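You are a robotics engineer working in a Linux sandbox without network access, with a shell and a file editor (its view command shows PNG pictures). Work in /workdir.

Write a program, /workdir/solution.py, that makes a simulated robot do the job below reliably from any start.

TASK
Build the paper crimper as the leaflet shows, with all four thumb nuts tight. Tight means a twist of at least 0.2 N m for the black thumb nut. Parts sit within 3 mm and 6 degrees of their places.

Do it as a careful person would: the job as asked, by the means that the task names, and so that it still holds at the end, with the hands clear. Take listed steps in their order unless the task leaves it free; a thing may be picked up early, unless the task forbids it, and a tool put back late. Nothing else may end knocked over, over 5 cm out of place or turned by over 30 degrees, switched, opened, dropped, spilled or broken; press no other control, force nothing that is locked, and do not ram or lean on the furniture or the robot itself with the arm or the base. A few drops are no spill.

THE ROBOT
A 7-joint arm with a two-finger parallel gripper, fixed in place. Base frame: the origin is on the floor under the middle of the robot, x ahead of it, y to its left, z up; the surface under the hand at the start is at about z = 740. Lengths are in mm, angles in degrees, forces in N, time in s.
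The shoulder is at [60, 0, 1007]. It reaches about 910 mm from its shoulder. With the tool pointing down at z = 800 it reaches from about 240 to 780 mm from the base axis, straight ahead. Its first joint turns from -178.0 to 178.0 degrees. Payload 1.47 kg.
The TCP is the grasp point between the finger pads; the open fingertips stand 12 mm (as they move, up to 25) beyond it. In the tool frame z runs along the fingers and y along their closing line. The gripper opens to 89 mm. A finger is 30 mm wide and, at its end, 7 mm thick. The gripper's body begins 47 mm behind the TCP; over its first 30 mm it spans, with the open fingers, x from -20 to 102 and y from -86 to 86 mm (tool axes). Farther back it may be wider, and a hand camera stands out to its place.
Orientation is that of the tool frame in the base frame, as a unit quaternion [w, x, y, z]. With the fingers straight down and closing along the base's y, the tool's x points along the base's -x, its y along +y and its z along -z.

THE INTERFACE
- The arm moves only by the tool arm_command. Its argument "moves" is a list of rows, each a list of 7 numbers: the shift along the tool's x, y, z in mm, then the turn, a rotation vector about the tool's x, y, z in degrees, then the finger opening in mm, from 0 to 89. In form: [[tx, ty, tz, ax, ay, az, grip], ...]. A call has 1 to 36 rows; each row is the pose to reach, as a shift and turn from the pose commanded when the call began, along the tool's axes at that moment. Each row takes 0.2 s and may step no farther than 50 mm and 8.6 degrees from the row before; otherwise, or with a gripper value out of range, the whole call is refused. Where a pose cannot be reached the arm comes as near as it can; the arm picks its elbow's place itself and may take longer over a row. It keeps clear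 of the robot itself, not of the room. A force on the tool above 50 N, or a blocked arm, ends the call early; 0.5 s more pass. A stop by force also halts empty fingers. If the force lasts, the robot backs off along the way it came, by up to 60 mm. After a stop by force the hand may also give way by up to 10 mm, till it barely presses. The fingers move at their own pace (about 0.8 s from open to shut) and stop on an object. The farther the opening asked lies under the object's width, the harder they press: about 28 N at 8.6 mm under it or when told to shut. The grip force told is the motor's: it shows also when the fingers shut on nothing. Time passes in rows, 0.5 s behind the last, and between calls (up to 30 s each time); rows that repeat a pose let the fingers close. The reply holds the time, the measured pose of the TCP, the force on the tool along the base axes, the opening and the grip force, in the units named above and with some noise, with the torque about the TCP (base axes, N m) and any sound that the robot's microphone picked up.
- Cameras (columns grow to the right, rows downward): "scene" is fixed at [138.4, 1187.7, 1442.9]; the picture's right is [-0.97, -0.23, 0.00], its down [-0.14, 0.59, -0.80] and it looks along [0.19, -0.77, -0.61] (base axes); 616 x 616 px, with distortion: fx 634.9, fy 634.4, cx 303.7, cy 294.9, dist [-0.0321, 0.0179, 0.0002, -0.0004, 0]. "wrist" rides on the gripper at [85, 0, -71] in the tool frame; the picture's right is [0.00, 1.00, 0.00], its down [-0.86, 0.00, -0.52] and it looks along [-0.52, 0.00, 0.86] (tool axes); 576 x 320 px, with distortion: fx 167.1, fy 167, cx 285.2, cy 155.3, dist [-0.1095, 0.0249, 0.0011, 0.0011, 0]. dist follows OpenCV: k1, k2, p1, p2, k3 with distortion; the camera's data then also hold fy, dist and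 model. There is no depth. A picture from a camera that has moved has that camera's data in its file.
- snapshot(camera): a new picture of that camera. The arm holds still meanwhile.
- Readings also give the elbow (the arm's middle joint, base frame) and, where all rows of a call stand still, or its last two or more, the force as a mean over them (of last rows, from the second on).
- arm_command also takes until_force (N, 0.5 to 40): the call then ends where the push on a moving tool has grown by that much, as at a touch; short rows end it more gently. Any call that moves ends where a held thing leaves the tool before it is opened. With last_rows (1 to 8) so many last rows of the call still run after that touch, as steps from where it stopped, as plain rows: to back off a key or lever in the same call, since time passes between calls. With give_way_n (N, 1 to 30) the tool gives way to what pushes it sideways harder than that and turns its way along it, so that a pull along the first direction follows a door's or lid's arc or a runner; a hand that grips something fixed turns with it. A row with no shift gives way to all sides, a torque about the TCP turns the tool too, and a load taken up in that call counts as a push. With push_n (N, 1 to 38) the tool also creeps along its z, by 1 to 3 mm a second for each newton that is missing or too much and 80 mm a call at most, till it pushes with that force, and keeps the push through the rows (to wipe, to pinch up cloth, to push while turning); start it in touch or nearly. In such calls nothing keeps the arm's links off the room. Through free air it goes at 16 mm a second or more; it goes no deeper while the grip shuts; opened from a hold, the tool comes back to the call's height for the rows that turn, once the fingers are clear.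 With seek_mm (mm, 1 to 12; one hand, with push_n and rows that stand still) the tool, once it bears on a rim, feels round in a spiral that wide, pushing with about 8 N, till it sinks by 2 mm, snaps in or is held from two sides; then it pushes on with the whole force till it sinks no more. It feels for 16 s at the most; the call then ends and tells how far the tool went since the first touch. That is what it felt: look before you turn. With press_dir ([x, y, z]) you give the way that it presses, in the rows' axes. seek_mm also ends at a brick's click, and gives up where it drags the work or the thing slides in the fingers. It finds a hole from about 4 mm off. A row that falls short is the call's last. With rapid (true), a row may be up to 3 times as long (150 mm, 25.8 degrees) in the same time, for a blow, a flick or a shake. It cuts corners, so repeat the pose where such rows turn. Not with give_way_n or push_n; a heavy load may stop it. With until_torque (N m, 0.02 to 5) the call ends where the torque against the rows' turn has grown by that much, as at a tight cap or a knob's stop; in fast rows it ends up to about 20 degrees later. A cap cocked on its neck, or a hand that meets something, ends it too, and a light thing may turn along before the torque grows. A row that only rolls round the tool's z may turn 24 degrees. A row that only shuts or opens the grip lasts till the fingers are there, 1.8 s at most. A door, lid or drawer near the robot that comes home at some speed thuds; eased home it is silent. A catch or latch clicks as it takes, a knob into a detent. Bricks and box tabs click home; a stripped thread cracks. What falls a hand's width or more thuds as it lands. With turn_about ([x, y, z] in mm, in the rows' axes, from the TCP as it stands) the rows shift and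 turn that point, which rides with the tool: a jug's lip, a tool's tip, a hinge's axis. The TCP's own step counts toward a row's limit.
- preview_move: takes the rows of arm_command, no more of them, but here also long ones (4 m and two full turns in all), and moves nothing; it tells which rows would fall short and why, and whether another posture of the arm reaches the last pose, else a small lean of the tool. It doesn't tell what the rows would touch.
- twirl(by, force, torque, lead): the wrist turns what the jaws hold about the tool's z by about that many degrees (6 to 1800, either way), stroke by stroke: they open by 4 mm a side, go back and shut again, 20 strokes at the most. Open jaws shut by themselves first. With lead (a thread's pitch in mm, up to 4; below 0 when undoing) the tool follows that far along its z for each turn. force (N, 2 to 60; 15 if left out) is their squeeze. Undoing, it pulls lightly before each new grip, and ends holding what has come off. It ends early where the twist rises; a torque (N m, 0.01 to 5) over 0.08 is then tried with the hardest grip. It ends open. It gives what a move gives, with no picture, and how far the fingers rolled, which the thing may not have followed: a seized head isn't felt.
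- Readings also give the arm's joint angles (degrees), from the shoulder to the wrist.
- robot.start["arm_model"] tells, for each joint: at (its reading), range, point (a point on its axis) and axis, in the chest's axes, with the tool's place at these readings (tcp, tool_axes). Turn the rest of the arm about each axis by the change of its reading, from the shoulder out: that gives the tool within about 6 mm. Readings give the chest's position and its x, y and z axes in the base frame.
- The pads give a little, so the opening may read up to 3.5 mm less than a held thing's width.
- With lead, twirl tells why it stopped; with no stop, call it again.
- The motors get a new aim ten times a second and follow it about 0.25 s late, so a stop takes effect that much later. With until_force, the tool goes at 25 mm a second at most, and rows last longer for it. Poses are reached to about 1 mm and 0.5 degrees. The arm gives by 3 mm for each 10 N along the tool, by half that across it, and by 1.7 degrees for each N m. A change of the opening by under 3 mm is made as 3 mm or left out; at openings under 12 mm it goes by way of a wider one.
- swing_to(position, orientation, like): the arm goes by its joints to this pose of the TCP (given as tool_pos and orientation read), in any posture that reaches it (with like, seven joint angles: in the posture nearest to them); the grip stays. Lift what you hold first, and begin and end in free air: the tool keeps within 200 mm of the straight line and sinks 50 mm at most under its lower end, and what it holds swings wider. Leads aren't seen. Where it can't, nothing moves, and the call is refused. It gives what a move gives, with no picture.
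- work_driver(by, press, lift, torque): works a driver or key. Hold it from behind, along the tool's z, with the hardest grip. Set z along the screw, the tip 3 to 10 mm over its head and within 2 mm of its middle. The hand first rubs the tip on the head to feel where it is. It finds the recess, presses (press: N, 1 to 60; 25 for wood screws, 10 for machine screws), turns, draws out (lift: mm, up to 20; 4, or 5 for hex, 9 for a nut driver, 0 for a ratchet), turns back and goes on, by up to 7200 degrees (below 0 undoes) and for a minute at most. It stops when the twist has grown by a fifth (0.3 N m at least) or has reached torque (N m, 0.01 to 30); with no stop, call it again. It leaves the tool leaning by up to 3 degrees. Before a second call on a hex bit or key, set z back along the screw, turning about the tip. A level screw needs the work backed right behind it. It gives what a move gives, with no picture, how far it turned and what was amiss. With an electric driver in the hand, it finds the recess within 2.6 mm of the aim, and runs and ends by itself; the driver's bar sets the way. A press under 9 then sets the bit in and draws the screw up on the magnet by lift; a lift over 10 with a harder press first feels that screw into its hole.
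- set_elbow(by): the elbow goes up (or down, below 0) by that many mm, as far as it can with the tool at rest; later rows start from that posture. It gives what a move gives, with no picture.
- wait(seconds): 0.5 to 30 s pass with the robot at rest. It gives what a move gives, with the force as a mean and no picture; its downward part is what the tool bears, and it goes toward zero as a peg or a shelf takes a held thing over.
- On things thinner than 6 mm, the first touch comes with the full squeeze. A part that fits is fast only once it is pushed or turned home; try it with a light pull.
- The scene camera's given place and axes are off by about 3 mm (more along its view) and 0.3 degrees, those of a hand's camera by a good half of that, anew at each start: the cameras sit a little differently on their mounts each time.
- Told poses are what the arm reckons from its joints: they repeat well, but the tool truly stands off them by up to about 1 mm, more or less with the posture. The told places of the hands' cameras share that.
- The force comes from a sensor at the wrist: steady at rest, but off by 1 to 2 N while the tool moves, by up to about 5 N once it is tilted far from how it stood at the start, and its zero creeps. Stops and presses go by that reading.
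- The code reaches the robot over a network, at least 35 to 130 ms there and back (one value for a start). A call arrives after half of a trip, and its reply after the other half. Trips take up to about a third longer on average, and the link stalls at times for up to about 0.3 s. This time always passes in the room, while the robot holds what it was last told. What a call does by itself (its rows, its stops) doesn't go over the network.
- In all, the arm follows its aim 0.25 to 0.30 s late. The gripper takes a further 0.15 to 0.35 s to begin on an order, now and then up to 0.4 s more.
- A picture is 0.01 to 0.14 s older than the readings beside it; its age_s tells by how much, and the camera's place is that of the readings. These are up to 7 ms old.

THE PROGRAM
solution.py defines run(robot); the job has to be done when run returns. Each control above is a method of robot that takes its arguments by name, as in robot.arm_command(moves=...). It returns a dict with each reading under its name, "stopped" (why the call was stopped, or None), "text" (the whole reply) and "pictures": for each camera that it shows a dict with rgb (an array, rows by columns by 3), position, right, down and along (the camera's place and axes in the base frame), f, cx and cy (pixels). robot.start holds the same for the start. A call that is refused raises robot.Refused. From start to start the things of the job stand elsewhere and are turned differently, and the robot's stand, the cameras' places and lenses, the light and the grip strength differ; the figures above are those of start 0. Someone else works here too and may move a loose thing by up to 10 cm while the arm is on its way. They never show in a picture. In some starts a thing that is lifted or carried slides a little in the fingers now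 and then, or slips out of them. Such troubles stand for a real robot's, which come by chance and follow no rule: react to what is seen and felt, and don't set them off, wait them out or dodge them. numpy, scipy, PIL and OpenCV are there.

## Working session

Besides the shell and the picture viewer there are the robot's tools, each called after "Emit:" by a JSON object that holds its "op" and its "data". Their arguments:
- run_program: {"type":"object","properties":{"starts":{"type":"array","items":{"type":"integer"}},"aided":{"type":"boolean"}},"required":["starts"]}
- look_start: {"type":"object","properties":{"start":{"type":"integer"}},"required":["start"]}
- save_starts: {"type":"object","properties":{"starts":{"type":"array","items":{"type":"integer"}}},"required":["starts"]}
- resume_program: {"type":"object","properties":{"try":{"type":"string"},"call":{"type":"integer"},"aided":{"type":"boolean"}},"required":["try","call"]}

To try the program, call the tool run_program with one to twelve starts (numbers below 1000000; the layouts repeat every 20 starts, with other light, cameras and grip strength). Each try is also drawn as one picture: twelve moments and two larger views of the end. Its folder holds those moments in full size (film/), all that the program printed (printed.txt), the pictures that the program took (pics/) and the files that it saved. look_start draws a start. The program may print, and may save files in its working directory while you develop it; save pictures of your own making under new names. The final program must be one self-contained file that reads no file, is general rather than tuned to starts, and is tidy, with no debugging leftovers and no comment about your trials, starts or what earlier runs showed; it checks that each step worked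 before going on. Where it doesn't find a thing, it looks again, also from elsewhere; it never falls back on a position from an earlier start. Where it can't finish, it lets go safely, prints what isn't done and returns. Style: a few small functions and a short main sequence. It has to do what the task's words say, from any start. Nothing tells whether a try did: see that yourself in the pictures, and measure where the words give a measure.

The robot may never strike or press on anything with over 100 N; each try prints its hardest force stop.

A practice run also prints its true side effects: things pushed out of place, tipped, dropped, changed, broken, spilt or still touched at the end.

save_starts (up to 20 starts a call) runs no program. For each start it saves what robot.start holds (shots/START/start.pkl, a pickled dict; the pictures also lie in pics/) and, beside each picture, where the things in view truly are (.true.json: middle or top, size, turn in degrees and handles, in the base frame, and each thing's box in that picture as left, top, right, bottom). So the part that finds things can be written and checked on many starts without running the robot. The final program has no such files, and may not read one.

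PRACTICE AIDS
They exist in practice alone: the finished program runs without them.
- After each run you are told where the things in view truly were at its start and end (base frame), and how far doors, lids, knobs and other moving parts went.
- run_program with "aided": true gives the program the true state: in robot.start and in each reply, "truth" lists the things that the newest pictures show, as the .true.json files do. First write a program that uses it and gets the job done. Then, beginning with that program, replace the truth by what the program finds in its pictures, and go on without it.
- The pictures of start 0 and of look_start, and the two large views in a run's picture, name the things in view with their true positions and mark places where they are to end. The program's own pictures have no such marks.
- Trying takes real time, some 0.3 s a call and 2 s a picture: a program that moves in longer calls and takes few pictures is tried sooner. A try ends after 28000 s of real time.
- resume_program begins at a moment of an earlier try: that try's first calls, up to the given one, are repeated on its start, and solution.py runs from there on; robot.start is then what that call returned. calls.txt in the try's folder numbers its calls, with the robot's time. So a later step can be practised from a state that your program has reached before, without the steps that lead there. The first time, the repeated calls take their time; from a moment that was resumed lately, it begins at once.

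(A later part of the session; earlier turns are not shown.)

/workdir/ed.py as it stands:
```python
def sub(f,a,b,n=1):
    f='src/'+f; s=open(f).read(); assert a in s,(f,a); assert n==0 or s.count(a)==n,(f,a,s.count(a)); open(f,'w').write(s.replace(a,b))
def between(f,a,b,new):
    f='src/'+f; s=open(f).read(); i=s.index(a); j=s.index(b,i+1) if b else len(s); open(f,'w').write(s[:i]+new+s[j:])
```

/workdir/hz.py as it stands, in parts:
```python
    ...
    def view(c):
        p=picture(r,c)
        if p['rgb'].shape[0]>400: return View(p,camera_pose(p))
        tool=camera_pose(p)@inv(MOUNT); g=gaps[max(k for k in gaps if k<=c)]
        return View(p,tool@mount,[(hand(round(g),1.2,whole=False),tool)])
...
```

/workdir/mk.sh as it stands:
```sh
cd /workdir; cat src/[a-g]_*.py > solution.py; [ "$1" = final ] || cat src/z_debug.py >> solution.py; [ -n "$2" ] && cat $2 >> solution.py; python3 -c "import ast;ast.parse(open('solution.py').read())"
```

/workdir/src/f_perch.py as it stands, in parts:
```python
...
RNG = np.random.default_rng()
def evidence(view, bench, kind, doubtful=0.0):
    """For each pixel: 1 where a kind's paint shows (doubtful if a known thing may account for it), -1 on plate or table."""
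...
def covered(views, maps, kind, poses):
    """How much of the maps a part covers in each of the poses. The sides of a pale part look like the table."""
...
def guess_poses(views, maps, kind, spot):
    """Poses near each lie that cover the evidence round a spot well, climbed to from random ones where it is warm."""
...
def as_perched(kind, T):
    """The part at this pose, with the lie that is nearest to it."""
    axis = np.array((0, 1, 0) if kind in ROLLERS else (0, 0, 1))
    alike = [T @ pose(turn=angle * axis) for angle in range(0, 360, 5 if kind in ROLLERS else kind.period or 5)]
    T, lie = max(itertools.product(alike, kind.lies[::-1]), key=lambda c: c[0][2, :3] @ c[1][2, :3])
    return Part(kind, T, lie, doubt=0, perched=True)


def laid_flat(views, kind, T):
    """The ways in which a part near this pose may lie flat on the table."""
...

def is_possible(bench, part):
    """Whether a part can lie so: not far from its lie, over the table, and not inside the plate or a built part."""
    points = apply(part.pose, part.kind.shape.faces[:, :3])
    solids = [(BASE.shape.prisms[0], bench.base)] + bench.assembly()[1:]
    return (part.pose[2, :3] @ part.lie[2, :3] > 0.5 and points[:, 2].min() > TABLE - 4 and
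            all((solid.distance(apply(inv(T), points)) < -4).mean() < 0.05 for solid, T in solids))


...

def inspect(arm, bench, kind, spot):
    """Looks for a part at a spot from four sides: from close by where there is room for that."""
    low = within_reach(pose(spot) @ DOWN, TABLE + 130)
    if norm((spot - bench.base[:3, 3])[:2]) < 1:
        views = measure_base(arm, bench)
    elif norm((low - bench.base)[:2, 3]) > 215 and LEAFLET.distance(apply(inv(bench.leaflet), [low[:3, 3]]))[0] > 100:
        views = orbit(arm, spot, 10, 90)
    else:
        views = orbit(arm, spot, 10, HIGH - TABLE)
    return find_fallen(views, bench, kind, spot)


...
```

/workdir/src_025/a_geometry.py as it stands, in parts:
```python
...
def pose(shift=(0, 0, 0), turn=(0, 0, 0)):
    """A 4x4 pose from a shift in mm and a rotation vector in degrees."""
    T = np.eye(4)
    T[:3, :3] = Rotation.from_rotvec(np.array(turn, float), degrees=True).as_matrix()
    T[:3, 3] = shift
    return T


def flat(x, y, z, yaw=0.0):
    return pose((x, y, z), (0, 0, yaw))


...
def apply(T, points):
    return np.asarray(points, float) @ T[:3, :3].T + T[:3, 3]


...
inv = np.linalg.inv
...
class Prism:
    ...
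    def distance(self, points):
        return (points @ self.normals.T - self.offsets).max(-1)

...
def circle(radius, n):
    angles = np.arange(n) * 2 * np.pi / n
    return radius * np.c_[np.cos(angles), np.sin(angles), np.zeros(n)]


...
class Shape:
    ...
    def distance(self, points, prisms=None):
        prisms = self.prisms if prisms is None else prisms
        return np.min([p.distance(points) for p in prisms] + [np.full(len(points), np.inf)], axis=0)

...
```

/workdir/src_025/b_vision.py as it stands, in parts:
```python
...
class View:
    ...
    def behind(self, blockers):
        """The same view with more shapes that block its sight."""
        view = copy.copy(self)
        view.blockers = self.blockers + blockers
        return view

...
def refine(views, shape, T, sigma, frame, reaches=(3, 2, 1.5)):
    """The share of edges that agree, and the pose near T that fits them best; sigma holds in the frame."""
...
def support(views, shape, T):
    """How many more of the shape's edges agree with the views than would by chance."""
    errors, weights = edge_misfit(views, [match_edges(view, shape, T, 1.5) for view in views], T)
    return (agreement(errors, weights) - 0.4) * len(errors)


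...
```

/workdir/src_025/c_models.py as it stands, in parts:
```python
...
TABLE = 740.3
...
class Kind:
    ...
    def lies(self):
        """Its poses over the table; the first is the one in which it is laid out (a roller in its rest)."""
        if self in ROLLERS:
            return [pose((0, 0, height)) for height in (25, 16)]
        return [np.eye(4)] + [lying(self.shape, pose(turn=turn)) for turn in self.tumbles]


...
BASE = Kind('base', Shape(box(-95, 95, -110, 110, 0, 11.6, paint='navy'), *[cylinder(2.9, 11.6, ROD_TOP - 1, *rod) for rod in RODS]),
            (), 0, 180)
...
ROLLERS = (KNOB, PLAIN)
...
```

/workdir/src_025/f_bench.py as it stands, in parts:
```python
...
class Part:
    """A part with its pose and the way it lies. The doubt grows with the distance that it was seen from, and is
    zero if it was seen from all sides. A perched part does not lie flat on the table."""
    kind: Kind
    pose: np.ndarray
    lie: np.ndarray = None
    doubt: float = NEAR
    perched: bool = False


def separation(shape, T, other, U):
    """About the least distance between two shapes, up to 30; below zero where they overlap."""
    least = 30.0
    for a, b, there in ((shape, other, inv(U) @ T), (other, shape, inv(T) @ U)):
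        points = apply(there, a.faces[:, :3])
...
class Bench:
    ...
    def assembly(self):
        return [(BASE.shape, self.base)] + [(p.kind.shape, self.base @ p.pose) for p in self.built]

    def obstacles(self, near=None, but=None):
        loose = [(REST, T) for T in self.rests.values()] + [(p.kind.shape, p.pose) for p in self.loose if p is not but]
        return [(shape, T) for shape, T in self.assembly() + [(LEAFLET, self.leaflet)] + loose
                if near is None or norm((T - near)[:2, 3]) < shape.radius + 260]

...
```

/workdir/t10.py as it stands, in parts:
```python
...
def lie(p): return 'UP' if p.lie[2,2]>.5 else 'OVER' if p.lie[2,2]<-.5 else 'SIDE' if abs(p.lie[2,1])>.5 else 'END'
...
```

```bash
cd /workdir && python3 - <<'EOF'
from ed import *
between('f_perch.py','''def is_possible''','''def inspect''','''def touches(bench, kind, T):
    return any(separation(kind.shape, T, *obstacle) < 6 for obstacle in bench.obstacles(T))


def is_possible(bench, part):
    """Whether a part can lie so: not far from its lie, borne by something, and not inside the plate or a built part."""
    points = apply(part.pose, part.kind.shape.faces[:, :3])
    lowest, solids = points[:, 2].min() - TABLE, [(BASE.shape.prisms[0], bench.base)] + bench.assembly()[1:]
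    return (part.flatness > 0.5 and lowest > -4 and (lowest < 15 or touches(bench, part.kind, part.pose)) and
            all((solid.distance(apply(inv(T), points)) < -4).mean() < 0.05 for solid, T in solids))


def find_fallen(views, bench, kind, spot):
    """The part of this kind that best explains what the views show round a spot, or None."""
    shape, middle = kind.shape, pose(kind.shape.faces[:, :3].mean(0))
    maps, hints = ([evidence(view, bench, kind, doubtful) for view in views] for doubtful in (0, 0.4))
    views = [view.behind(bench.assembly()) for view in views]

    def evident(T):
        """The share of the part that the evidence bears out."""
        pro, told, whole = (covered(views, weights, kind, T[None])[0]
                            for weights in (maps, np.abs(maps), [view.covered for view in views]))
        return pro / whole if pro > max(0.4 * told, 0.12 * whole) else 0

    def settle(T):
        for sigma in (4, 2):
            T = refine(views, shape, T, np.repeat([sigma, 2 * sigma], 3), T @ middle)[1]
        return support(views, shape, T), T

    def is_sure(T, bar):
        return refine(views, shape, T, [0.1] * 6, T)[0] + 0.15 * evident(T) > bar
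    by_seat = [bench.base @ bench.seat @ flat(*shift, 2, yaw) for *shift, _ in circle(3, 3) for yaw in (-3, 0, 3)]
    ranked = [settle(T) for T in [*guess_poses(views, hints, kind, spot), *by_seat] if evident(T)]
    if not ranked:
        return None
    for _ in range(60):
        ranked.sort(key=first, reverse=True)
        best, (_, other) = ranked[0][1], ranked[min(RNG.geometric(0.4), len(ranked)) - 1]
        if is_sure(best, 0.7):
            break
        shaken = other @ middle @ pose(RNG.normal(0, 2.5, 3), RNG.normal(0, 12, 3)) @ inv(middle)
        ranked += [settle(shaken)] if evident(shaken) else []
    rolled = [best @ middle @ pose(turn=(angle, 0, 0)) @ inv(middle) for angle in (90, 180, 270) if kind.tumbles]
    parts = [as_perched(kind, best), *(as_perched(kind, T) for _, T in map(settle, rolled))]
    parts += laid_flat(views, kind, best) if kind not in ROLLERS else []
    trust = 0.8 if touches(bench, kind, best) else 0.4
    part = max((p for p in parts if is_possible(bench, p) and evident(p.pose)), default=None,
               key=lambda p: support(views, shape, p.pose) * (trust if p.perched else 1) * p.flatness ** 0.5)
    return part if part and is_sure(part.pose, 0.65) else None


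''')
sub('f_bench.py','''    perched: bool = False
''','''    perched: bool = False

    @property
    def flatness(self):
        """The cosine of the angle by which it is tipped out of its lie."""
        return self.pose[2, :3] @ self.lie[2, :3]
''')
sub('f_perch.py','''    T, lie = max(itertools.product(alike, kind.lies[::-1]), key=lambda c: c[0][2, :3] @ c[1][2, :3])
    return Part(kind, T, lie, doubt=0, perched=True)''','''    parts = [Part(kind, U, lie, doubt=0, perched=True) for U in alike for lie in kind.lies[::-1]]
    return max(parts, key=lambda part: part.flatness)''')
EOF
time SEL='67/perch(845|880|894|922|93)\.|71/perch(243|325|98)\.|77/perch(184|213|243|595)|75/perch311|78/perch(257|345)|74/perch(413|493)' OMP_NUM_THREADS=1 python3 t10.py 025 | cut -c1-150
```

```text
67@845 s15 black  22s  true []
67@880 s15 black  20s  true []
67@894 s15 black  22s  true []
67@922 s15 black  17s  true []
67@93 s1 black  17s  true [([364.0, 495.0, 765.0], 90)]
71@243 s1 black  9s  true []
71@325 s1 black  12s  true []
71@98 s0 black  11s  true []
74@413 s8 feed b 24s [604.0, 538.0, 773.0] SIDE^ tilt90 q=0.77 cov=0.59 grip=(2, np.float64(41.50000000000001)) true [([605.0, 538.0, 773.0], 90)]
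74@493 s9 feed b 37s  true [([605.0, 538.0, 773.0], 90)]
75@311 s5 plain  17s [479.0, 341.0, 813.0] UP^ tilt2 q=0.65 cov=0.16 grip=(0, -8) true [([480.0, 341.0, 811.0], 27)]
77@184 s1 black  8s [451.0, 261.0, 764.0] SIDE^ tilt92 q=0.62 cov=0.91 grip=(2, 0) true [([450.0, 261.0, 765.0], 90)]
77@213 s1 black  8s [451.0, 261.0, 765.0] SIDE^ tilt92 q=0.61 cov=0.92 grip=(2, 0) true [([451.0, 260.0, 765.0], 90)]
77@243 s1 black  7s [448.0, 262.0, 764.0] SIDE^ tilt92 q=0.63 cov=0.86 grip=(2, 0) true [([448.0, 261.0, 765.0], 90)]
77@595 s5 plain  22s [358.0, 394.0, 754.0] UP^ tilt0 q=0.54 cov=0.83 grip=(2, 31.0) true [([358.0, 393.0, 755.0], 83)]
78@257 s3 white  15s [570.0, 46.0, 789.0] UP^ tilt36 q=0.89 cov=0.79 grip=(0, 0) true [([569.0, 46.0, 789.0], 36)]
78@345 s4 white  22s [570.0, 46.0, 789.0] UP^ tilt36 q=0.91 cov=0.79 grip=(0, 0) true [([569.0, 46.0, 789.0], 36)]
real	2m38.450s
user	4m47.421s
sys	0m4.054s
```

```bash
cd /workdir && sed -i 's/if is_sure(best, 0.7):/if is_sure(best, 0.75):/' src/f_perch.py && bash mk.sh && cp -r src src_026
```

```text
(no output)
```

Emit:
{"op": "run_program", "data": {"starts": [80,81,82,83,84,85,86,87,88,89,90,91]}}

```text
start 80: the program ran to its end; ended at 2052 s after 848 calls; force stops 0; side effects: none; picture: runs/026_start80/film.png
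truly, at the start (base frame, mm): black side block middle [582.0, 413.0, 753.0], turned 11.0 degrees; black side block middle [417.0, 115.0, 753.0], turned -152.0 degrees; white side block middle [396.0, 656.0, 755.0], turned -86.0 degrees; white side block middle [337.0, 100.0, 755.0], turned 43.0 degrees; teal side block middle [362.0, 570.0, 754.0], turned -80.0 degrees; teal side block middle [330.0, 172.0, 754.0], turned -73.0 degrees; knob roller middle [484.0, 89.0, 765.0], turned -90.0 degrees; plain roller middle [486.0, 600.0, 765.0], turned -90.0 degrees; crimper bridge middle [242.0, 372.0, 744.0], turned -86.0 degrees; yellow buffer middle [380.0, 502.0, 747.0], turned -77.0 degrees; yellow buffer middle [534.0, 615.0, 747.0], turned -118.0 degrees; yellow buffer middle [238.0, 46.0, 747.0], turned -96.0 degrees; yellow buffer middle [620.0, -48.0, 747.0], turned -87.0 degrees; feed block middle [285.0, 684.0, 762.0], turned 55.0 degrees; feed block middle [310.0, -34.0, 762.0], turned -127.0 degrees; black thumb nut middle [368.0, 784.0, 747.0], turned -56.0 degrees
truly, at the end (base frame, mm): black side block middle [430.0, 282.0, 767.0], turned -90.0 degrees; black side block middle [431.0, 418.0, 767.0], turned -90.0 degrees; white side block middle [431.0, 418.0, 795.0], turned 90.0 degrees; white side block middle [430.0, 282.0, 795.0], turned 90.0 degrees; teal side block middle [429.0, 282.0, 825.0], turned -90.0 degrees; teal side block middle [431.0, 418.0, 825.0], turned -91.0 degrees; knob roller middle [431.0, 339.0, 779.0], turned -90.0 degrees; plain roller middle [430.0, 350.0, 810.0], turned -91.0 degrees; crimper bridge middle [430.0, 349.0, 857.0], turned -91.0 degrees; yellow buffer middle [404.0, 282.0, 846.0], turned -93.0 degrees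; yellow buffer middle [405.0, 418.0, 846.0], turned -113.0 degrees; yellow buffer middle [456.0, 281.0, 846.0], turned -83.0 degrees; yellow buffer middle [457.0, 418.0, 846.0], turned -43.0 degrees; feed block middle [484.0, 349.0, 776.0], turned -91.0 degrees; feed block middle [375.0, 350.0, 776.0], turned -91.0 degrees; black thumb nut middle [456.0, 418.0, 869.0], turned 169.0 degrees
The crimper is built and its nuts are tight.

start 81: the program ran to its end; ended at 1528 s after 513 calls; force stops 0; side effects: none; picture: runs/026_start81/film.png
truly, at the start (base frame, mm): black side block middle [470.0, 150.0, 753.0], turned 142.0 degrees; black side block middle [441.0, -404.0, 753.0], turned 103.0 degrees; white side block middle [372.0, 192.0, 755.0], turned 1.0 degrees; white side block middle [341.0, -202.0, 755.0], turned 122.0 degrees; teal side block middle [472.0, 36.0, 754.0], turned 4.0 degrees; teal side block middle [437.0, -309.0, 754.0], turned -69.0 degrees; knob roller middle [584.0, -411.0, 765.0], turned -90.0 degrees; plain roller middle [586.0, 100.0, 765.0], turned -90.0 degrees; crimper bridge middle [323.0, -334.0, 744.0], turned -91.0 degrees; yellow buffer middle [418.0, 280.0, 747.0], turned 72.0 degrees; yellow buffer middle [676.0, -113.0, 747.0], turned 90.0 degrees; yellow buffer middle [415.0, 67.0, 747.0], turned 61.0 degrees; yellow buffer middle [679.0, -256.0, 747.0], turned 144.0 degrees; feed block middle [355.0, -104.0, 762.0], turned 103.0 degrees; feed block middle [412.0, -598.0, 762.0], turned 151.0 degrees; black thumb nut middle [327.0, 68.0, 747.0], turned 42.0 degrees
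truly, at the end (base frame, mm): black side block middle [530.0, -218.0, 767.0], turned 90.0 degrees; black side block middle [530.0, -82.0, 767.0], turned 91.0 degrees; white side block middle [530.0, -81.0, 795.0], turned -90.0 degrees; white side block middle [530.0, -217.0, 795.0], turned 90.0 degrees; teal side block middle [530.0, -81.0, 825.0], turned -90.0 degrees; teal side block middle [530.0, -218.0, 825.0], turned -90.0 degrees; knob roller middle [530.0, -161.0, 779.0], turned -90.0 degrees; plain roller middle [530.0, -149.0, 810.0], turned 90.0 degrees; crimper bridge middle [530.0, -150.0, 857.0], turned -90.0 degrees; yellow buffer middle [555.0, -82.0, 846.0], turned 10.0 degrees; yellow buffer middle [504.0, -218.0, 846.0], turned 87.0 degrees; yellow buffer middle [504.0, -81.0, 846.0], turned 39.0 degrees; yellow buffer middle [556.0, -218.0, 846.0], turned 172.0 degrees; feed block middle [584.0, -150.0, 776.0], turned 90.0 degrees; feed block middle [475.0, -150.0, 776.0], turned -90.0 degrees; black thumb nut middle [504.0, -218.0, 869.0], turned -86.0 degrees
The crimper is built and its nuts are tight.

start 82: the program ran to its end; ended at 1451 s after 474 calls; force stops 0; side effects: none; picture: runs/026_start82/film.png
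truly, at the start (base frame, mm): black side block middle [164.0, 486.0, 753.0], turned 9.0 degrees; black side block middle [838.0, 102.0, 753.0], turned 8.0 degrees; white side block middle [117.0, 684.0, 755.0], turned -45.0 degrees; white side block middle [819.0, 316.0, 755.0], turned -87.0 degrees; teal side block middle [303.0, 284.0, 754.0], turned -160.0 degrees; teal side block middle [586.0, 90.0, 754.0], turned 15.0 degrees; knob roller middle [704.0, 193.0, 765.0], turned -45.0 degrees; plain roller middle [344.0, 556.0, 765.0], turned -45.0 degrees; crimper bridge middle [415.0, 194.0, 744.0], turned -45.0 degrees; yellow buffer middle [341.0, 486.0, 747.0], turned 2.0 degrees; yellow buffer middle [196.0, 327.0, 747.0], turned -145.0 degrees; yellow buffer middle [328.0, 169.0, 747.0], turned -7.0 degrees; yellow buffer middle [529.0, 2.0, 747.0], turned -42.0 degrees; feed block middle [298.0, 410.0, 762.0], turned -124.0 degrees; feed block middle [736.0, -70.0, 762.0], turned 102.0 degrees; black thumb nut middle [197.0, 384.0, 747.0], turned 50.0 degrees
truly, at the end (base frame, mm): black side block middle [529.0, 291.0, 767.0], turned -45.0 degrees; black side block middle [432.0, 387.0, 767.0], turned 135.0 degrees; white side block middle [433.0, 388.0, 795.0], turned -45.0 degrees; white side block middle [529.0, 292.0, 795.0], turned -45.0 degrees; teal side block middle [530.0, 291.0, 825.0], turned 135.0 degrees; teal side block middle [433.0, 388.0, 825.0], turned 135.0 degrees; knob roller middle [488.0, 332.0, 779.0], turned -45.0 degrees; plain roller middle [481.0, 340.0, 810.0], turned 135.0 degrees; crimper bridge middle [481.0, 340.0, 857.0], turned -45.0 degrees; yellow buffer middle [415.0, 369.0, 846.0], turned -13.0 degrees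; yellow buffer middle [510.0, 273.0, 846.0], turned -15.0 degrees; yellow buffer middle [547.0, 309.0, 846.0], turned -12.0 degrees; feed block middle [519.0, 378.0, 776.0], turned 135.0 degrees; feed block middle [442.0, 301.0, 776.0], turned 135.0 degrees; black thumb nut middle [451.0, 406.0, 869.0], turned -84.0 degrees; black thumb nut middle [510.0, 273.0, 869.0], turned 174.0 degrees
The crimper is built and its nuts are tight.

start 83: the program ran to its end; ended at 1483 s after 504 calls; force stops 0; side effects: none; picture: runs/026_start83/film.png
truly, at the start (base frame, mm): black side block middle [247.0, 357.0, 753.0], turned -5.0 degrees; black side block middle [467.0, -166.0, 753.0], turned -145.0 degrees; white side block middle [469.0, 578.0, 755.0], turned -81.0 degrees; white side block middle [619.0, -213.0, 755.0], turned 110.0 degrees; teal side block middle [335.0, 598.0, 754.0], turned 168.0 degrees; teal side block middle [326.0, -123.0, 754.0], turned 176.0 degrees; knob roller middle [534.0, -61.0, 765.0], turned -90.0 degrees; plain roller middle [536.0, 450.0, 765.0], turned -90.0 degrees; crimper bridge middle [298.0, 180.0, 744.0], turned 101.0 degrees; yellow buffer middle [313.0, 393.0, 747.0], turned -36.0 degrees; yellow buffer middle [402.0, 392.0, 747.0], turned 7.0 degrees; yellow buffer middle [369.0, -35.0, 747.0], turned -89.0 degrees; yellow buffer middle [612.0, 81.0, 747.0], turned -153.0 degrees; feed block middle [450.0, 699.0, 762.0], turned 81.0 degrees; feed block middle [651.0, -56.0, 762.0], turned -18.0 degrees; black thumb nut middle [315.0, 442.0, 747.0], turned -87.0 degrees
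truly, at the end (base frame, mm): black side block middle [479.0, 131.0, 767.0], turned -90.0 degrees; black side block middle [480.0, 267.0, 767.0], turned -90.0 degrees; white side block middle [479.0, 132.0, 795.0], turned -90.0 degrees; white side block middle [479.0, 267.0, 795.0], turned 89.0 degrees; teal side block middle [480.0, 268.0, 825.0], turned 90.0 degrees; teal side block middle [480.0, 132.0, 825.0], turned -90.0 degrees; knob roller middle [479.0, 190.0, 779.0], turned -90.0 degrees; plain roller middle [479.0, 199.0, 810.0], turned -90.0 degrees; crimper bridge middle [480.0, 200.0, 857.0], turned 90.0 degrees; yellow buffer middle [506.0, 268.0, 846.0], turned -67.0 degrees; yellow buffer middle [454.0, 132.0, 846.0], turned -31.0 degrees; yellow buffer middle [454.0, 268.0, 846.0], turned -59.0 degrees; yellow buffer middle [506.0, 132.0, 846.0], turned 154.0 degrees; feed block middle [425.0, 200.0, 776.0], turned 90.0 degrees; feed block middle [534.0, 200.0, 776.0], turned -90.0 degrees; black thumb nut middle [506.0, 132.0, 869.0], turned 112.0 degrees
The crimper is built and its nuts are tight.

start 84: the program ran to its end; ended at 1533 s after 514 calls; force stops 0; side effects: none; picture: runs/026_start84/film.png
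truly, at the start (base frame, mm): black side block middle [630.0, 454.0, 753.0], turned 171.0 degrees; black side block middle [289.0, -42.0, 753.0], turned -4.0 degrees; white side block middle [290.0, 407.0, 755.0], turned -20.0 degrees; white side block middle [439.0, -141.0, 755.0], turned -45.0 degrees; teal side block middle [299.0, 548.0, 754.0], turned -119.0 degrees; teal side block middle [337.0, -124.0, 754.0], turned -6.0 degrees; knob roller middle [534.0, -161.0, 765.0], turned -90.0 degrees; plain roller middle [536.0, 350.0, 765.0], turned -90.0 degrees; crimper bridge middle [302.0, 198.0, 744.0], turned 97.0 degrees; yellow buffer middle [393.0, 258.0, 747.0], turned -146.0 degrees; yellow buffer middle [394.0, 522.0, 747.0], turned 136.0 degrees; yellow buffer middle [627.0, 58.0, 747.0], turned 169.0 degrees; yellow buffer middle [626.0, -23.0, 747.0], turned -91.0 degrees; feed block middle [442.0, 397.0, 762.0], turned -162.0 degrees; feed block middle [394.0, -349.0, 762.0], turned -15.0 degrees; black thumb nut middle [629.0, 197.0, 747.0], turned 150.0 degrees
truly, at the end (base frame, mm): black side block middle [479.0, 31.0, 767.0], turned 89.0 degrees; black side block middle [480.0, 167.0, 767.0], turned 90.0 degrees; white side block middle [479.0, 168.0, 795.0], turned -90.0 degrees; white side block middle [479.0, 32.0, 795.0], turned -90.0 degrees; teal side block middle [479.0, 168.0, 825.0], turned 90.0 degrees; teal side block middle [479.0, 32.0, 825.0], turned 90.0 degrees; knob roller middle [480.0, 88.0, 779.0], turned -90.0 degrees; plain roller middle [479.0, 99.0, 810.0], turned -90.0 degrees; crimper bridge middle [480.0, 100.0, 857.0], turned 90.0 degrees; yellow buffer middle [454.0, 32.0, 846.0], turned 168.0 degrees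; yellow buffer middle [506.0, 31.0, 846.0], turned 168.0 degrees; yellow buffer middle [454.0, 168.0, 846.0], turned -92.0 degrees; feed block middle [534.0, 99.0, 776.0], turned 89.0 degrees; feed block middle [425.0, 100.0, 776.0], turned 90.0 degrees; black thumb nut middle [505.0, 32.0, 869.0], turned 46.0 degrees; black thumb nut middle [454.0, 168.0, 869.0], turned 88.0 degrees
The crimper is built and its nuts are tight.

start 85: the program ran to its end; ended at 1552 s after 486 calls; force stops 0; side effects: none; picture: runs/026_start85/film.png
truly, at the start (base frame, mm): black side block middle [708.0, 125.0, 753.0], turned 176.0 degrees; black side block middle [541.0, -242.0, 753.0], turned -175.0 degrees; white side block middle [498.0, 499.0, 755.0], turned -25.0 degrees; white side block middle [711.0, -147.0, 755.0], turned 146.0 degrees; teal side block middle [521.0, 409.0, 754.0], turned 106.0 degrees; teal side block middle [535.0, 29.0, 754.0], turned 163.0 degrees; knob roller middle [634.0, -61.0, 765.0], turned -90.0 degrees; plain roller middle [636.0, 450.0, 765.0], turned -90.0 degrees; crimper bridge middle [418.0, 130.0, 744.0], turned -81.0 degrees; yellow buffer middle [440.0, 403.0, 747.0], turned -77.0 degrees; yellow buffer middle [415.0, 293.0, 747.0], turned -177.0 degrees; yellow buffer middle [471.0, 17.0, 747.0], turned -73.0 degrees; yellow buffer middle [449.0, -134.0, 747.0], turned 96.0 degrees; feed block middle [422.0, 635.0, 762.0], turned -46.0 degrees; feed block middle [550.0, -90.0, 762.0], turned -152.0 degrees; black thumb nut middle [471.0, 348.0, 747.0], turned -134.0 degrees
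truly, at the end (base frame, mm): black side block middle [580.0, 133.0, 767.0], turned 91.0 degrees; black side block middle [579.0, 268.0, 767.0], turned -90.0 degrees; white side block middle [579.0, 133.0, 795.0], turned -90.0 degrees; white side block middle [579.0, 269.0, 795.0], turned 90.0 degrees; teal side block middle [580.0, 268.0, 825.0], turned 90.0 degrees; teal side block middle [579.0, 133.0, 825.0], turned -90.0 degrees; knob roller middle [580.0, 189.0, 779.0], turned -90.0 degrees; plain roller middle [580.0, 200.0, 810.0], turned -90.0 degrees; crimper bridge middle [580.0, 200.0, 857.0], turned -90.0 degrees; yellow buffer middle [606.0, 268.0, 846.0], turned -91.0 degrees; yellow buffer middle [554.0, 133.0, 846.0], turned 153.0 degrees; yellow buffer middle [606.0, 132.0, 846.0], turned -52.0 degrees; yellow buffer middle [554.0, 268.0, 846.0], turned 64.0 degrees; feed block middle [525.0, 200.0, 776.0], turned -90.0 degrees; feed block middle [634.0, 201.0, 776.0], turned -90.0 degrees; black thumb nut middle [554.0, 132.0, 869.0], turned 98.0 degrees
The crimper is built and its nuts are tight.

start 86: the program ran to its end; ended at 1464 s after 501 calls; force stops 0; side effects: none; picture: runs/026_start86/film.png
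truly, at the start (base frame, mm): black side block middle [196.0, 355.0, 753.0], turned -108.0 degrees; black side block middle [801.0, 280.0, 753.0], turned -39.0 degrees; white side block middle [308.0, 476.0, 755.0], turned -60.0 degrees; white side block middle [600.0, -53.0, 755.0], turned 69.0 degrees; teal side block middle [154.0, 463.0, 754.0], turned 99.0 degrees; teal side block middle [587.0, 106.0, 754.0], turned -112.0 degrees; knob roller middle [704.0, 193.0, 765.0], turned -45.0 degrees; plain roller middle [344.0, 556.0, 765.0], turned -45.0 degrees; crimper bridge middle [363.0, 221.0, 744.0], turned -45.0 degrees; yellow buffer middle [262.0, 234.0, 747.0], turned 101.0 degrees; yellow buffer middle [272.0, 312.0, 747.0], turned -167.0 degrees; yellow buffer middle [784.0, -53.0, 747.0], turned 14.0 degrees; yellow buffer middle [529.0, 30.0, 747.0], turned 107.0 degrees; feed block middle [242.0, 677.0, 762.0], turned 67.0 degrees; feed block middle [701.0, -33.0, 762.0], turned 102.0 degrees; black thumb nut middle [248.0, 419.0, 747.0], turned -128.0 degrees
truly, at the end (base frame, mm): black side block middle [529.0, 291.0, 767.0], turned -46.0 degrees; black side block middle [433.0, 388.0, 767.0], turned -45.0 degrees; white side block middle [529.0, 291.0, 795.0], turned -45.0 degrees; white side block middle [433.0, 388.0, 795.0], turned 135.0 degrees; teal side block middle [433.0, 387.0, 825.0], turned 135.0 degrees; teal side block middle [529.0, 292.0, 825.0], turned -45.0 degrees; knob roller middle [488.0, 333.0, 779.0], turned -45.0 degrees; plain roller middle [480.0, 341.0, 810.0], turned 135.0 degrees; crimper bridge middle [481.0, 340.0, 857.0], turned -45.0 degrees; yellow buffer middle [415.0, 369.0, 846.0], turned 103.0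 degrees; yellow buffer middle [510.0, 273.0, 846.0], turned 163.0 degrees; yellow buffer middle [451.0, 406.0, 846.0], turned 43.0 degrees; feed block middle [519.0, 378.0, 776.0], turned -45.0 degrees; feed block middle [442.0, 301.0, 776.0], turned 135.0 degrees; black thumb nut middle [451.0, 406.0, 869.0], turned 97.0 degrees; black thumb nut middle [414.0, 369.0, 869.0], turned 138.0 degrees
The crimper is built and its nuts are tight.

start 87: the program ran to its end; ended at 1728 s after 644 calls; force stops 0; side effects: none; picture: runs/026_start87/film.png
truly, at the start (base frame, mm): black side block middle [219.0, 605.0, 753.0], turned -18.0 degrees; black side block middle [371.0, 223.0, 753.0], turned 36.0 degrees; white side block middle [161.0, 431.0, 755.0], turned -60.0 degrees; white side block middle [500.0, 307.0, 755.0], turned 93.0 degrees; teal side block middle [138.0, 528.0, 754.0], turned -17.0 degrees; teal side block middle [671.0, 420.0, 754.0], turned 32.0 degrees; knob roller middle [633.0, 335.0, 765.0], turned -45.0 degrees; plain roller middle [273.0, 697.0, 765.0], turned -45.0 degrees; crimper bridge middle [269.0, 365.0, 744.0], turned 128.0 degrees; yellow buffer middle [113.0, 799.0, 747.0], turned -100.0 degrees; yellow buffer middle [78.0, 706.0, 747.0], turned -174.0 degrees; yellow buffer middle [601.0, 265.0, 747.0], turned 140.0 degrees; yellow buffer middle [640.0, 96.0, 747.0], turned 76.0 degrees; feed block middle [46.0, 613.0, 762.0], turned -105.0 degrees; feed block middle [543.0, 180.0, 762.0], turned 18.0 degrees; black thumb nut middle [282.0, 775.0, 747.0], turned 15.0 degrees
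truly, at the end (base frame, mm): black side block middle [459.0, 433.0, 767.0], turned -45.0 degrees; black side block middle [362.0, 528.0, 767.0], turned -46.0 degrees; white side block middle [459.0, 433.0, 795.0], turned -45.0 degrees; white side block middle [362.0, 529.0, 795.0], turned 135.0 degrees; teal side block middle [458.0, 433.0, 825.0], turned -45.0 degrees; teal side block middle [362.0, 529.0, 825.0], turned -45.0 degrees; knob roller middle [418.0, 474.0, 779.0], turned -45.0 degrees; plain roller middle [411.0, 480.0, 810.0], turned -45.0 degrees; crimper bridge middle [410.0, 480.0, 857.0], turned 135.0 degrees; yellow buffer middle [381.0, 548.0, 846.0], turned -141.0 degrees; yellow buffer middle [344.0, 511.0, 846.0], turned 69.0 degrees; yellow buffer middle [440.0, 415.0, 846.0], turned 168.0 degrees; yellow buffer middle [477.0, 451.0, 846.0], turned 100.0 degrees; feed block middle [449.0, 519.0, 776.0], turned 135.0 degrees; feed block middle [372.0, 442.0, 776.0], turned -45.0 degrees; black thumb nut middle [344.0, 510.0, 869.0], turned -112.0 degrees
The crimper is built and its nuts are tight.

start 88: the program ran to its end; ended at 1481 s after 492 calls; force stops 0; side effects: none; picture: runs/026_start88/film.png
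truly, at the start (base frame, mm): black side block middle [443.0, 570.0, 753.0], turned 5.0 degrees; black side block middle [333.0, 13.0, 753.0], turned -159.0 degrees; white side block middle [462.0, 431.0, 755.0], turned -81.0 degrees; white side block middle [554.0, -159.0, 755.0], turned -48.0 degrees; teal side block middle [352.0, 512.0, 754.0], turned 136.0 degrees; teal side block middle [474.0, -4.0, 754.0], turned -127.0 degrees; knob roller middle [584.0, -11.0, 765.0], turned -90.0 degrees; plain roller middle [586.0, 500.0, 765.0], turned -90.0 degrees; crimper bridge middle [357.0, 274.0, 744.0], turned -100.0 degrees; yellow buffer middle [643.0, 415.0, 747.0], turned 153.0 degrees; yellow buffer middle [379.0, 581.0, 747.0], turned -74.0 degrees; yellow buffer middle [408.0, -223.0, 747.0], turned 71.0 degrees; yellow buffer middle [715.0, -65.0, 747.0], turned 176.0 degrees; feed block middle [478.0, 749.0, 762.0], turned -57.0 degrees; feed block middle [412.0, -100.0, 762.0], turned -52.0 degrees; black thumb nut middle [342.0, 410.0, 747.0], turned -7.0 degrees
truly, at the end (base frame, mm): black side block middle [530.0, 182.0, 767.0], turned -90.0 degrees; black side block middle [530.0, 318.0, 767.0], turned -90.0 degrees; white side block middle [531.0, 183.0, 795.0], turned -90.0 degrees; white side block middle [531.0, 319.0, 795.0], turned -90.0 degrees; teal side block middle [531.0, 319.0, 825.0], turned 90.0 degrees; teal side block middle [530.0, 182.0, 825.0], turned -90.0 degrees; knob roller middle [531.0, 239.0, 779.0], turned -90.0 degrees; plain roller middle [530.0, 250.0, 810.0], turned -90.0 degrees; crimper bridge middle [530.0, 250.0, 857.0], turned -90.0 degrees; yellow buffer middle [504.0, 183.0, 846.0], turned 152.0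 degrees; yellow buffer middle [556.0, 318.0, 846.0], turned -150.0 degrees; yellow buffer middle [505.0, 319.0, 846.0], turned 131.0 degrees; yellow buffer middle [556.0, 182.0, 846.0], turned 171.0 degrees; feed block middle [584.0, 250.0, 776.0], turned -90.0 degrees; feed block middle [475.0, 251.0, 776.0], turned -90.0 degrees; black thumb nut middle [504.0, 318.0, 869.0], turned -129.0 degrees
The crimper is built and its nuts are tight.

start 89: the program ran to its end; ended at 1537 s after 529 calls; force stops 0; side effects: none; picture: runs/026_start89/film.png
truly, at the start (base frame, mm): black side block middle [387.0, 291.0, 753.0], turned -179.0 degrees; black side block middle [422.0, -303.0, 753.0], turned 34.0 degrees; white side block middle [537.0, 548.0, 755.0], turned 70.0 degrees; white side block middle [421.0, -68.0, 755.0], turned -104.0 degrees; teal side block middle [452.0, 488.0, 754.0], turned 159.0 degrees; teal side block middle [478.0, -129.0, 754.0], turned -90.0 degrees; knob roller middle [584.0, -111.0, 765.0], turned -90.0 degrees; plain roller middle [586.0, 400.0, 765.0], turned -90.0 degrees; crimper bridge middle [362.0, 157.0, 744.0], turned -88.0 degrees; yellow buffer middle [417.0, 376.0, 747.0], turned 137.0 degrees; yellow buffer middle [396.0, 426.0, 747.0], turned -110.0 degrees; yellow buffer middle [354.0, -25.0, 747.0], turned -8.0 degrees; yellow buffer middle [678.0, 12.0, 747.0], turned -102.0 degrees; feed block middle [362.0, 580.0, 762.0], turned 104.0 degrees; feed block middle [570.0, -289.0, 762.0], turned 140.0 degrees; black thumb nut middle [672.0, 170.0, 747.0], turned 150.0 degrees
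truly, at the end (base frame, mm): black side block middle [529.0, 82.0, 767.0], turned 90.0 degrees; black side block middle [529.0, 218.0, 767.0], turned 90.0 degrees; white side block middle [529.0, 82.0, 795.0], turned 90.0 degrees; white side block middle [530.0, 217.0, 795.0], turned -90.0 degrees; teal side block middle [530.0, 218.0, 825.0], turned 90.0 degrees; teal side block middle [529.0, 81.0, 825.0], turned -90.0 degrees; knob roller middle [529.0, 140.0, 779.0], turned -90.0 degrees; plain roller middle [530.0, 150.0, 810.0], turned -90.0 degrees; crimper bridge middle [530.0, 150.0, 857.0], turned -90.0 degrees; yellow buffer middle [504.0, 218.0, 846.0], turned 122.0 degrees; yellow buffer middle [556.0, 218.0, 846.0], turned -127.0 degrees; yellow buffer middle [504.0, 81.0, 846.0], turned 6.0 degrees; yellow buffer middle [556.0, 82.0, 846.0], turned -133.0 degrees; feed block middle [584.0, 149.0, 776.0], turned 90.0 degrees; feed block middle [475.0, 150.0, 776.0], turned 90.0 degrees; black thumb nut middle [503.0, 82.0, 869.0], turned 20.0 degrees
The crimper is built and its nuts are tight.

start 90: the program ran to its end; ended at 1429 s after 457 calls; force stops 0; side effects: none; picture: runs/026_start90/film.png
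truly, at the start (base frame, mm): black side block middle [459.0, 468.0, 753.0], turned 97.0 degrees; black side block middle [389.0, -284.0, 753.0], turned 6.0 degrees; white side block middle [423.0, 379.0, 755.0], turned 151.0 degrees; white side block middle [392.0, -193.0, 755.0], turned -139.0 degrees; teal side block middle [662.0, 382.0, 754.0], turned -125.0 degrees; teal side block middle [331.0, -359.0, 754.0], turned 9.0 degrees; knob roller middle [584.0, -211.0, 765.0], turned -90.0 degrees; plain roller middle [586.0, 300.0, 765.0], turned -90.0 degrees; crimper bridge middle [355.0, 72.0, 744.0], turned -94.0 degrees; yellow buffer middle [679.0, -34.0, 747.0], turned -156.0 degrees; yellow buffer middle [321.0, 405.0, 747.0], turned 67.0 degrees; yellow buffer middle [429.0, -119.0, 747.0], turned 158.0 degrees; yellow buffer middle [740.0, -177.0, 747.0], turned 83.0 degrees; feed block middle [393.0, 223.0, 762.0], turned 19.0 degrees; feed block middle [508.0, -452.0, 762.0], turned 9.0 degrees; black thumb nut middle [650.0, 287.0, 747.0], turned 65.0 degrees
truly, at the end (base frame, mm): black side block middle [530.0, -18.0, 767.0], turned 90.0 degrees; black side block middle [529.0, 118.0, 767.0], turned 90.0 degrees; white side block middle [530.0, 119.0, 795.0], turned 90.0 degrees; white side block middle [530.0, -18.0, 795.0], turned -90.0 degrees; teal side block middle [529.0, -18.0, 825.0], turned -90.0 degrees; teal side block middle [530.0, 119.0, 825.0], turned 90.0 degrees; knob roller middle [530.0, 40.0, 779.0], turned -90.0 degrees; plain roller middle [530.0, 50.0, 810.0], turned -90.0 degrees; crimper bridge middle [529.0, 50.0, 857.0], turned -90.0 degrees; yellow buffer middle [556.0, -18.0, 846.0], turned -126.0 degrees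; yellow buffer middle [555.0, 119.0, 846.0], turned 30.0 degrees; yellow buffer middle [503.0, -18.0, 846.0], turned 173.0 degrees; yellow buffer middle [504.0, 118.0, 846.0], turned 114.0 degrees; feed block middle [584.0, 50.0, 776.0], turned -90.0 degrees; feed block middle [475.0, 51.0, 776.0], turned 90.0 degrees; black thumb nut middle [555.0, -18.0, 869.0], turned -65.0 degrees
The crimper is built and its nuts are tight.

start 91: the program ran to its end; ended at 1642 s after 972 calls; force stops 0; side effects: none; picture: runs/026_start91/film.png
truly, at the start (base frame, mm): black side block middle [426.0, 560.0, 753.0], turned 129.0 degrees; black side block middle [544.0, -113.0, 753.0], turned 12.0 degrees; white side block middle [696.0, 264.0, 755.0], turned 7.0 degrees; white side block middle [678.0, -306.0, 755.0], turned 106.0 degrees; teal side block middle [559.0, 445.0, 754.0], turned -43.0 degrees; teal side block middle [422.0, -242.0, 754.0], turned 45.0 degrees; knob roller middle [634.0, -161.0, 765.0], turned -90.0 degrees; plain roller middle [636.0, 350.0, 765.0], turned -90.0 degrees; crimper bridge middle [414.0, 108.0, 744.0], turned -93.0 degrees; yellow buffer middle [498.0, 449.0, 747.0], turned 170.0 degrees; yellow buffer middle [417.0, 425.0, 747.0], turned 12.0 degrees; yellow buffer middle [461.0, 243.0, 747.0], turned 83.0 degrees; yellow buffer middle [709.0, -179.0, 747.0], turned -84.0 degrees; feed block middle [518.0, 361.0, 762.0], turned 73.0 degrees; feed block middle [400.0, -137.0, 762.0], turned 40.0 degrees; black thumb nut middle [716.0, 372.0, 747.0], turned -151.0 degrees
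truly, at the end (base frame, mm): black side block middle [580.0, 32.0, 767.0], turned 90.0 degrees; black side block middle [580.0, 168.0, 767.0], turned 90.0 degrees; white side block middle [580.0, 32.0, 795.0], turned -90.0 degrees; white side block middle [580.0, 168.0, 795.0], turned -90.0 degrees; teal side block middle [580.0, 32.0, 825.0], turned -90.0 degrees; teal side block middle [580.0, 167.0, 825.0], turned 90.0 degrees; knob roller middle [580.0, 89.0, 780.0], turned -90.0 degrees; plain roller middle [580.0, 100.0, 811.0], turned -90.0 degrees; crimper bridge middle [602.0, 196.0, 816.0], turned -85.0 degrees; yellow buffer middle [555.0, 168.0, 846.0], turned 130.0 degrees; yellow buffer middle [555.0, 32.0, 846.0], turned 52.0 degrees; yellow buffer middle [607.0, 32.0, 846.0], turned -54.0 degrees; feed block middle [634.0, 100.0, 776.0], turned 90.0 degrees; feed block middle [525.0, 100.0, 776.0], turned 90.0 degrees; black thumb nut middle [716.0, 372.0, 747.0], turned -151.0 degrees; black thumb nut middle [385.0, 311.0, 747.0], turned -166.0 degrees
Stopped: a crimper bridge was not found. Not done: crimper bridge, black thumb nut, black thumb nut, black thumb nut, black thumb nut, last check of the nuts.
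```

```bash
cd /workdir && cp solution.py keep_026.py && python3 sm.py 026 | sed 's/ | [0-9]*:[a-z]*\( c[0-9]*\)\? |/ |/g; s/ | [0-9]*:[a-z]*\( c[0-9]*\)\? |/ |/g; s/ | [0-9]*:[a-z]*\( c[0-9]*\)\? |/ |/g;s/ | [0-9]*:[a-z]*\( c[0-9]*\)\? |/ |/g' | grep -v '^$' | cut -c1-900
```

```text
026_start80 848 calls 2052s real 3600 [-1.1 0.4] SURVEY | 82:knor SURVEY | 177:whib MOVE25@187 aside LEFT@189thud rec <207 FIND [484,-132] [485,-136,756]t0> SLID@221['[ 0.9 0 0.1 0 2.3 0 ] q=0.39', '[ 0.6 0 2.6 0 -1.4 -0.1] q=0.69'] aside rec <257 FIND base None> <274 FIND [510,-76] [505,-75,756]t0> c6 | 306:plar BUILD10@316 | 324:teab SLID@337['[ 1. 0.2 0 0 -0.6 0 ] q=0.47', '[-0.4 0.2 3.1 0 0.1 -0.1] q=0.74'] aside c5 | 421:feeb MISS@434 c2 | 521:yelb MOVE17@531 aside | 558:yelb MOVE24@568 aside SLID@590['[-2.5 0.1 0 0 0.6 0 ] q=0.83', '[-2. 0.1 -0.6 0 1. 0 ] q=0.85'] aside | 664:blan tw900 tw900 tw360 | 687:blan MOVE3@697 aside LEFT@698thud rec <714 FIND [490,-56] [486,-58,749]t0> tw900 tw900 tw389 | 737:blan tw900 tw900 tw389 | 761:blan MOVE40@772 aside rec <797 FIND [333,600] [331,600,749]t0> c1 tw900 tw900 tw414 tw12 tw44 tw22 tw1 <847 The crimper is built and its nuts are tight.>
026_start81 513 calls 1528s real 3060 [-0.5 0.5] SURVEY | 43:blab MISS@52 | 343:blan c2 tw900 tw900 tw372 | 371:blan MOVE14@381 aside c3 tw900 tw900 tw397 | 418:blan MOVE28@428 aside c3 tw900 tw900 tw379 | 465:blan tw900 tw900 tw393 tw10 tw54 tw1 tw20 <512 The crimper is built and its nuts are tight.>
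026_start82 474 calls 1451s real 2897 [-0.4 0.4] SURVEY | 60:blab MOVE28@70 aside | 115:whib MOVE44@125 aside | 355:blan tw900 tw900 tw378 | 379:blan tw900 tw900 tw388 | 402:blan tw900 tw900 tw377 | 425:blan tw900 tw900 tw378 tw21 tw21 tw22 tw44 <473 The crimper is built and its nuts are tight.>
026_start83 504 calls 1483s real 3038 [-0. -0.1] SURVEY | 228:feeb MOVE40@239 aside lowq@263 c1 | 382:blan tw900 tw900 tw363 | 405:blan tw900 tw900 tw379 | 429:blan tw900 tw900 tw388 | 454:blan tw900 tw900 tw379 tw2 tw21 tw22 tw38 <503 The crimper is built and its nuts are tight.>
026_start84 514 calls 1533s real 2989 [-0.1 -0.1] SURVEY | 51:blab MOVE18@61 aside c1 | 89:blab MOVE7@99 aside c4 | 265:feeb lowq@283 c1 | 390:blan tw900 tw900 tw385 | 413:blan c2 tw900 tw900 tw385 | 441:blan tw900 tw900 tw368 | 464:blan tw900 tw900 tw385 tw0 tw1 tw20 tw43 <513 The crimper is built and its nuts are tight.>
026_start85 486 calls 1552s real 3211 [-0.8 0.3] SURVEY | 115:whib MISS@124 MOVE12@135 aside | 162:plar BUILD10@172 | 234:feeb MOVE23@244 aside | 367:blan tw900 tw900 tw377 | 391:blan tw900 tw900 tw412 | 414:blan tw900 tw900 tw361 | 437:blan tw900 tw900 tw396 tw623 tw7 tw10 tw92 <485 The crimper is built and its nuts are tight.>
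026_start86 501 calls 1464s real 2930 [-0.1 0.6] SURVEY | 69:blab MOVE32@79 aside c3 | 130:whib MISS@140 | 326:yelb MOVE3@336 aside | 382:blan tw900 tw900 tw376 | 405:blan tw900 tw900 tw396 | 428:blan tw900 tw900 tw375 | 452:blan tw900 tw900 tw376 tw21 tw1 tw44 tw20 <500 The crimper is built and its nuts are tight.>
026_start87 644 calls 1728s real 3195 [-0.1 0.4] SURVEY | 41:blab SEAT@59 True[-0.2 0 0.7 0 0 -0.1] q=0.47 | 59:blab LEFT@74 rec <90 FIND [372,231] [371,229,753]t0> LEFT@105 c0FAIL@105 SEAT@108 True[ 0 0.2 -1.3 0 0 0 ] q=0.54 | 130:whib MISS@139 MOVE0@149 aside | 201:plar BUILD10@211 c1 SEAT@222 True[ 0.3 0 1.1 0 0 -0.1] q=0.50 | 241:teab MOVE20@251 aside | 350:yelb LEFT@362thud rec <379 FIND base [323,569,748]^t3> MOVE3@390 aside rec <414 FIND [216,573] [216,569,747]t0> | 433:yelb MOVE28@443 aside rec <467 FIND [197,592] [197,588,747]t0> lowq@483 c2 | 508:blan tw900 tw900 tw371 | 531:blan tw900 tw900 tw388 | 554:blan MOVE28@565 aside tw900 tw900 tw377 | 595:blan tw900 tw900 tw412 tw10 tw46 tw21 tw1 <643 The crimper is built and its nuts are tight.>
026_start88 492 calls 1481s real 3036 [-0.4 -0.1] SURVEY | 42:blab LEFT@54thud rec <71 FIND [448,570] [445,571,753]t0> | 167:plar BUILD10@177 | 222:feeb MOVE64@232 aside | 367:blan tw900 tw900 tw360 | 390:blan tw900 tw900 tw385 | 413:blan c2 tw900 tw900 tw385 | 442:blan tw900 tw900 tw396 tw10 tw44 tw42 tw53 <491 The crimper is built and its nuts are tight.>
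026_start89 529 calls 1537s real 2954 [-0.2 0.9] SURVEY | 77:blab LEFT@89thud rec <107 FIND [447,-188] [446,-191,753]t0> | 143:whib MISS@147 MOVE23@157 aside c3 | 264:feeb MISS@273 | 410:blan tw900 tw900 tw376 | 434:blan tw900 tw900 tw360 | 457:blan tw900 tw900 tw376 | 480:blan tw900 tw900 tw386 tw43 tw10 tw1 tw42 <528 The crimper is built and its nuts are tight.>
026_start90 457 calls 1429s real 2806 [-0. 0.3] SURVEY | 339:blan tw900 tw900 tw377 | 362:blan tw900 tw900 tw420 | 385:blan tw900 tw900 tw377 | 408:blan tw900 tw900 tw403 tw1 tw1 tw21 tw62 <456 The crimper is built and its nuts are tight.>
026_start91 972 calls 1642s real 1746 [-0.3 0. ] SURVEY | 77:knor SURVEY | 145:whib LEFT@156 rec <173 FIND [679,-267] [680,-270,751]SIDEt90> SIDE TURN55@184 aside rec <208 FIND [571,-330] [578,-325,756]t0> SLID@222['[ 1.3 0 0 0 -1.9 0 ] q=0.47', '[ 0.3 -0.1 3. 0 0.5 0 ] q=0.86'] aside rec <257 FIND base None> <288 FIND [421,544] [430,525,756]t0> SLID@301['[ 1.2 0.1 0 0. -1.3 0 ] q=0.40', '[0.6 0 3. 0 0.8 0 ] q=0.87'] aside rec <337 FIND base None> <366 FIND [419,552] [430,525,756]t0> | 421:teab SLID@436['[-0.2 0.1 0 0 -3.1 0 ] q=0.43', '[-0.3 0 4.3 0 -0.2 0 ] q=0.89'] aside | 492:feeb SLID@506['[ 0.3 0.2 0.1 0 -0.2 -0.1] q=0.40', '[ 0.3 0 2.1 0 0.5 0 ] q=0.74'] aside | 546:yelb MOVE3@556 aside | 637:crib MOVE47@647 aside LEFT@665 rec <682 FIND [507,354] [507,350,745]t0> LEFT@693 rec <709 FIND base None> <734 FIND [604,280] None> rec <767 FIND base None> <793 FIND [615,360] None> rec <822
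```

```bash
cd /workdir && for s in 80 81 82 83 84 85 86 87 88 89 90; do echo -n "$s: "; grep " twirl " runs/026_start$s/log.txt | sed 's/.*fingers rolled: \([-0-9.]*\).*/\1/' | tr '\n' ' '; echo; done; grep " twirl " runs/026_start81/log.txt | tail -3 | cut -c1-420
```

```text
80: 900.0 900.0 360.0 900.0 900.0 389.0 900.0 900.0 389.0 900.0 900.0 414.0 12.0 44.0 22.0 1.0 
81: 900.0 900.0 372.0 900.0 900.0 397.0 900.0 900.0 379.0 900.0 900.0 393.0 10.0 54.0 1.0 20.0 
82: 900.0 900.0 378.0 900.0 900.0 388.0 900.0 900.0 377.0 900.0 900.0 378.0 21.0 21.0 22.0 44.0 
83: 900.0 900.0 363.0 900.0 900.0 379.0 900.0 900.0 388.0 900.0 900.0 379.0 2.0 21.0 22.0 38.0 
84: 900.0 900.0 385.0 900.0 900.0 385.0 900.0 900.0 368.0 900.0 900.0 385.0 0.0 1.0 20.0 43.0 
85: 900.0 900.0 377.0 900.0 900.0 412.0 900.0 900.0 361.0 900.0 900.0 396.0 623.0 7.0 10.0 92.0 
86: 900.0 900.0 376.0 900.0 900.0 396.0 900.0 900.0 375.0 900.0 900.0 376.0 21.0 1.0 44.0 20.0 
87: 900.0 900.0 371.0 900.0 900.0 388.0 900.0 900.0 377.0 900.0 900.0 412.0 10.0 46.0 21.0 1.0 
88: 900.0 900.0 360.0 900.0 900.0 385.0 900.0 900.0 385.0 900.0 900.0 396.0 10.0 44.0 42.0 53.0 
89: 900.0 900.0 376.0 900.0 900.0 360.0 900.0 900.0 376.0 900.0 900.0 386.0 43.0 10.0 1.0 42.0 
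90: 900.0 900.0 377.0 900.0 900.0 420.0 900.0 900.0 377.0 900.0 900.0 403.0 1.0 1.0 21.0 62.0 
[498 1485s]   . twirl 0 [555.3, -218.0, 891.5] F [-0.3, -0.2, 0.3] M-0.02 g 37.3 0.1 j [-9, 18, -16, 107, 6, 56, 60] fingers rolled: 54.0 strokes: 2 stopped: the twist at the wrist rose to the torque asked for
[504 1504s]   . twirl 0 [503.5, -82.7, 891.3] F [-0.3, 0.1, -0.2] M-0.01 g 36.4 0.1 j [0, 2, -11, 128, 0, 50, 75] fingers rolled: 1.0 strokes: 2 stopped: the twist at the wrist rose to the torque asked for
[510 1524s]   . twirl 0 [555.7, -82.2, 891.4] F [-0.5, -0.3, -0.1] M-0.01 g 37.6 0.2 j [2, 11, -12, 116, 3, 53, 91] fingers rolled: 20.0 strokes: 2 stopped: the twist at the wrist rose to the torque asked for
```

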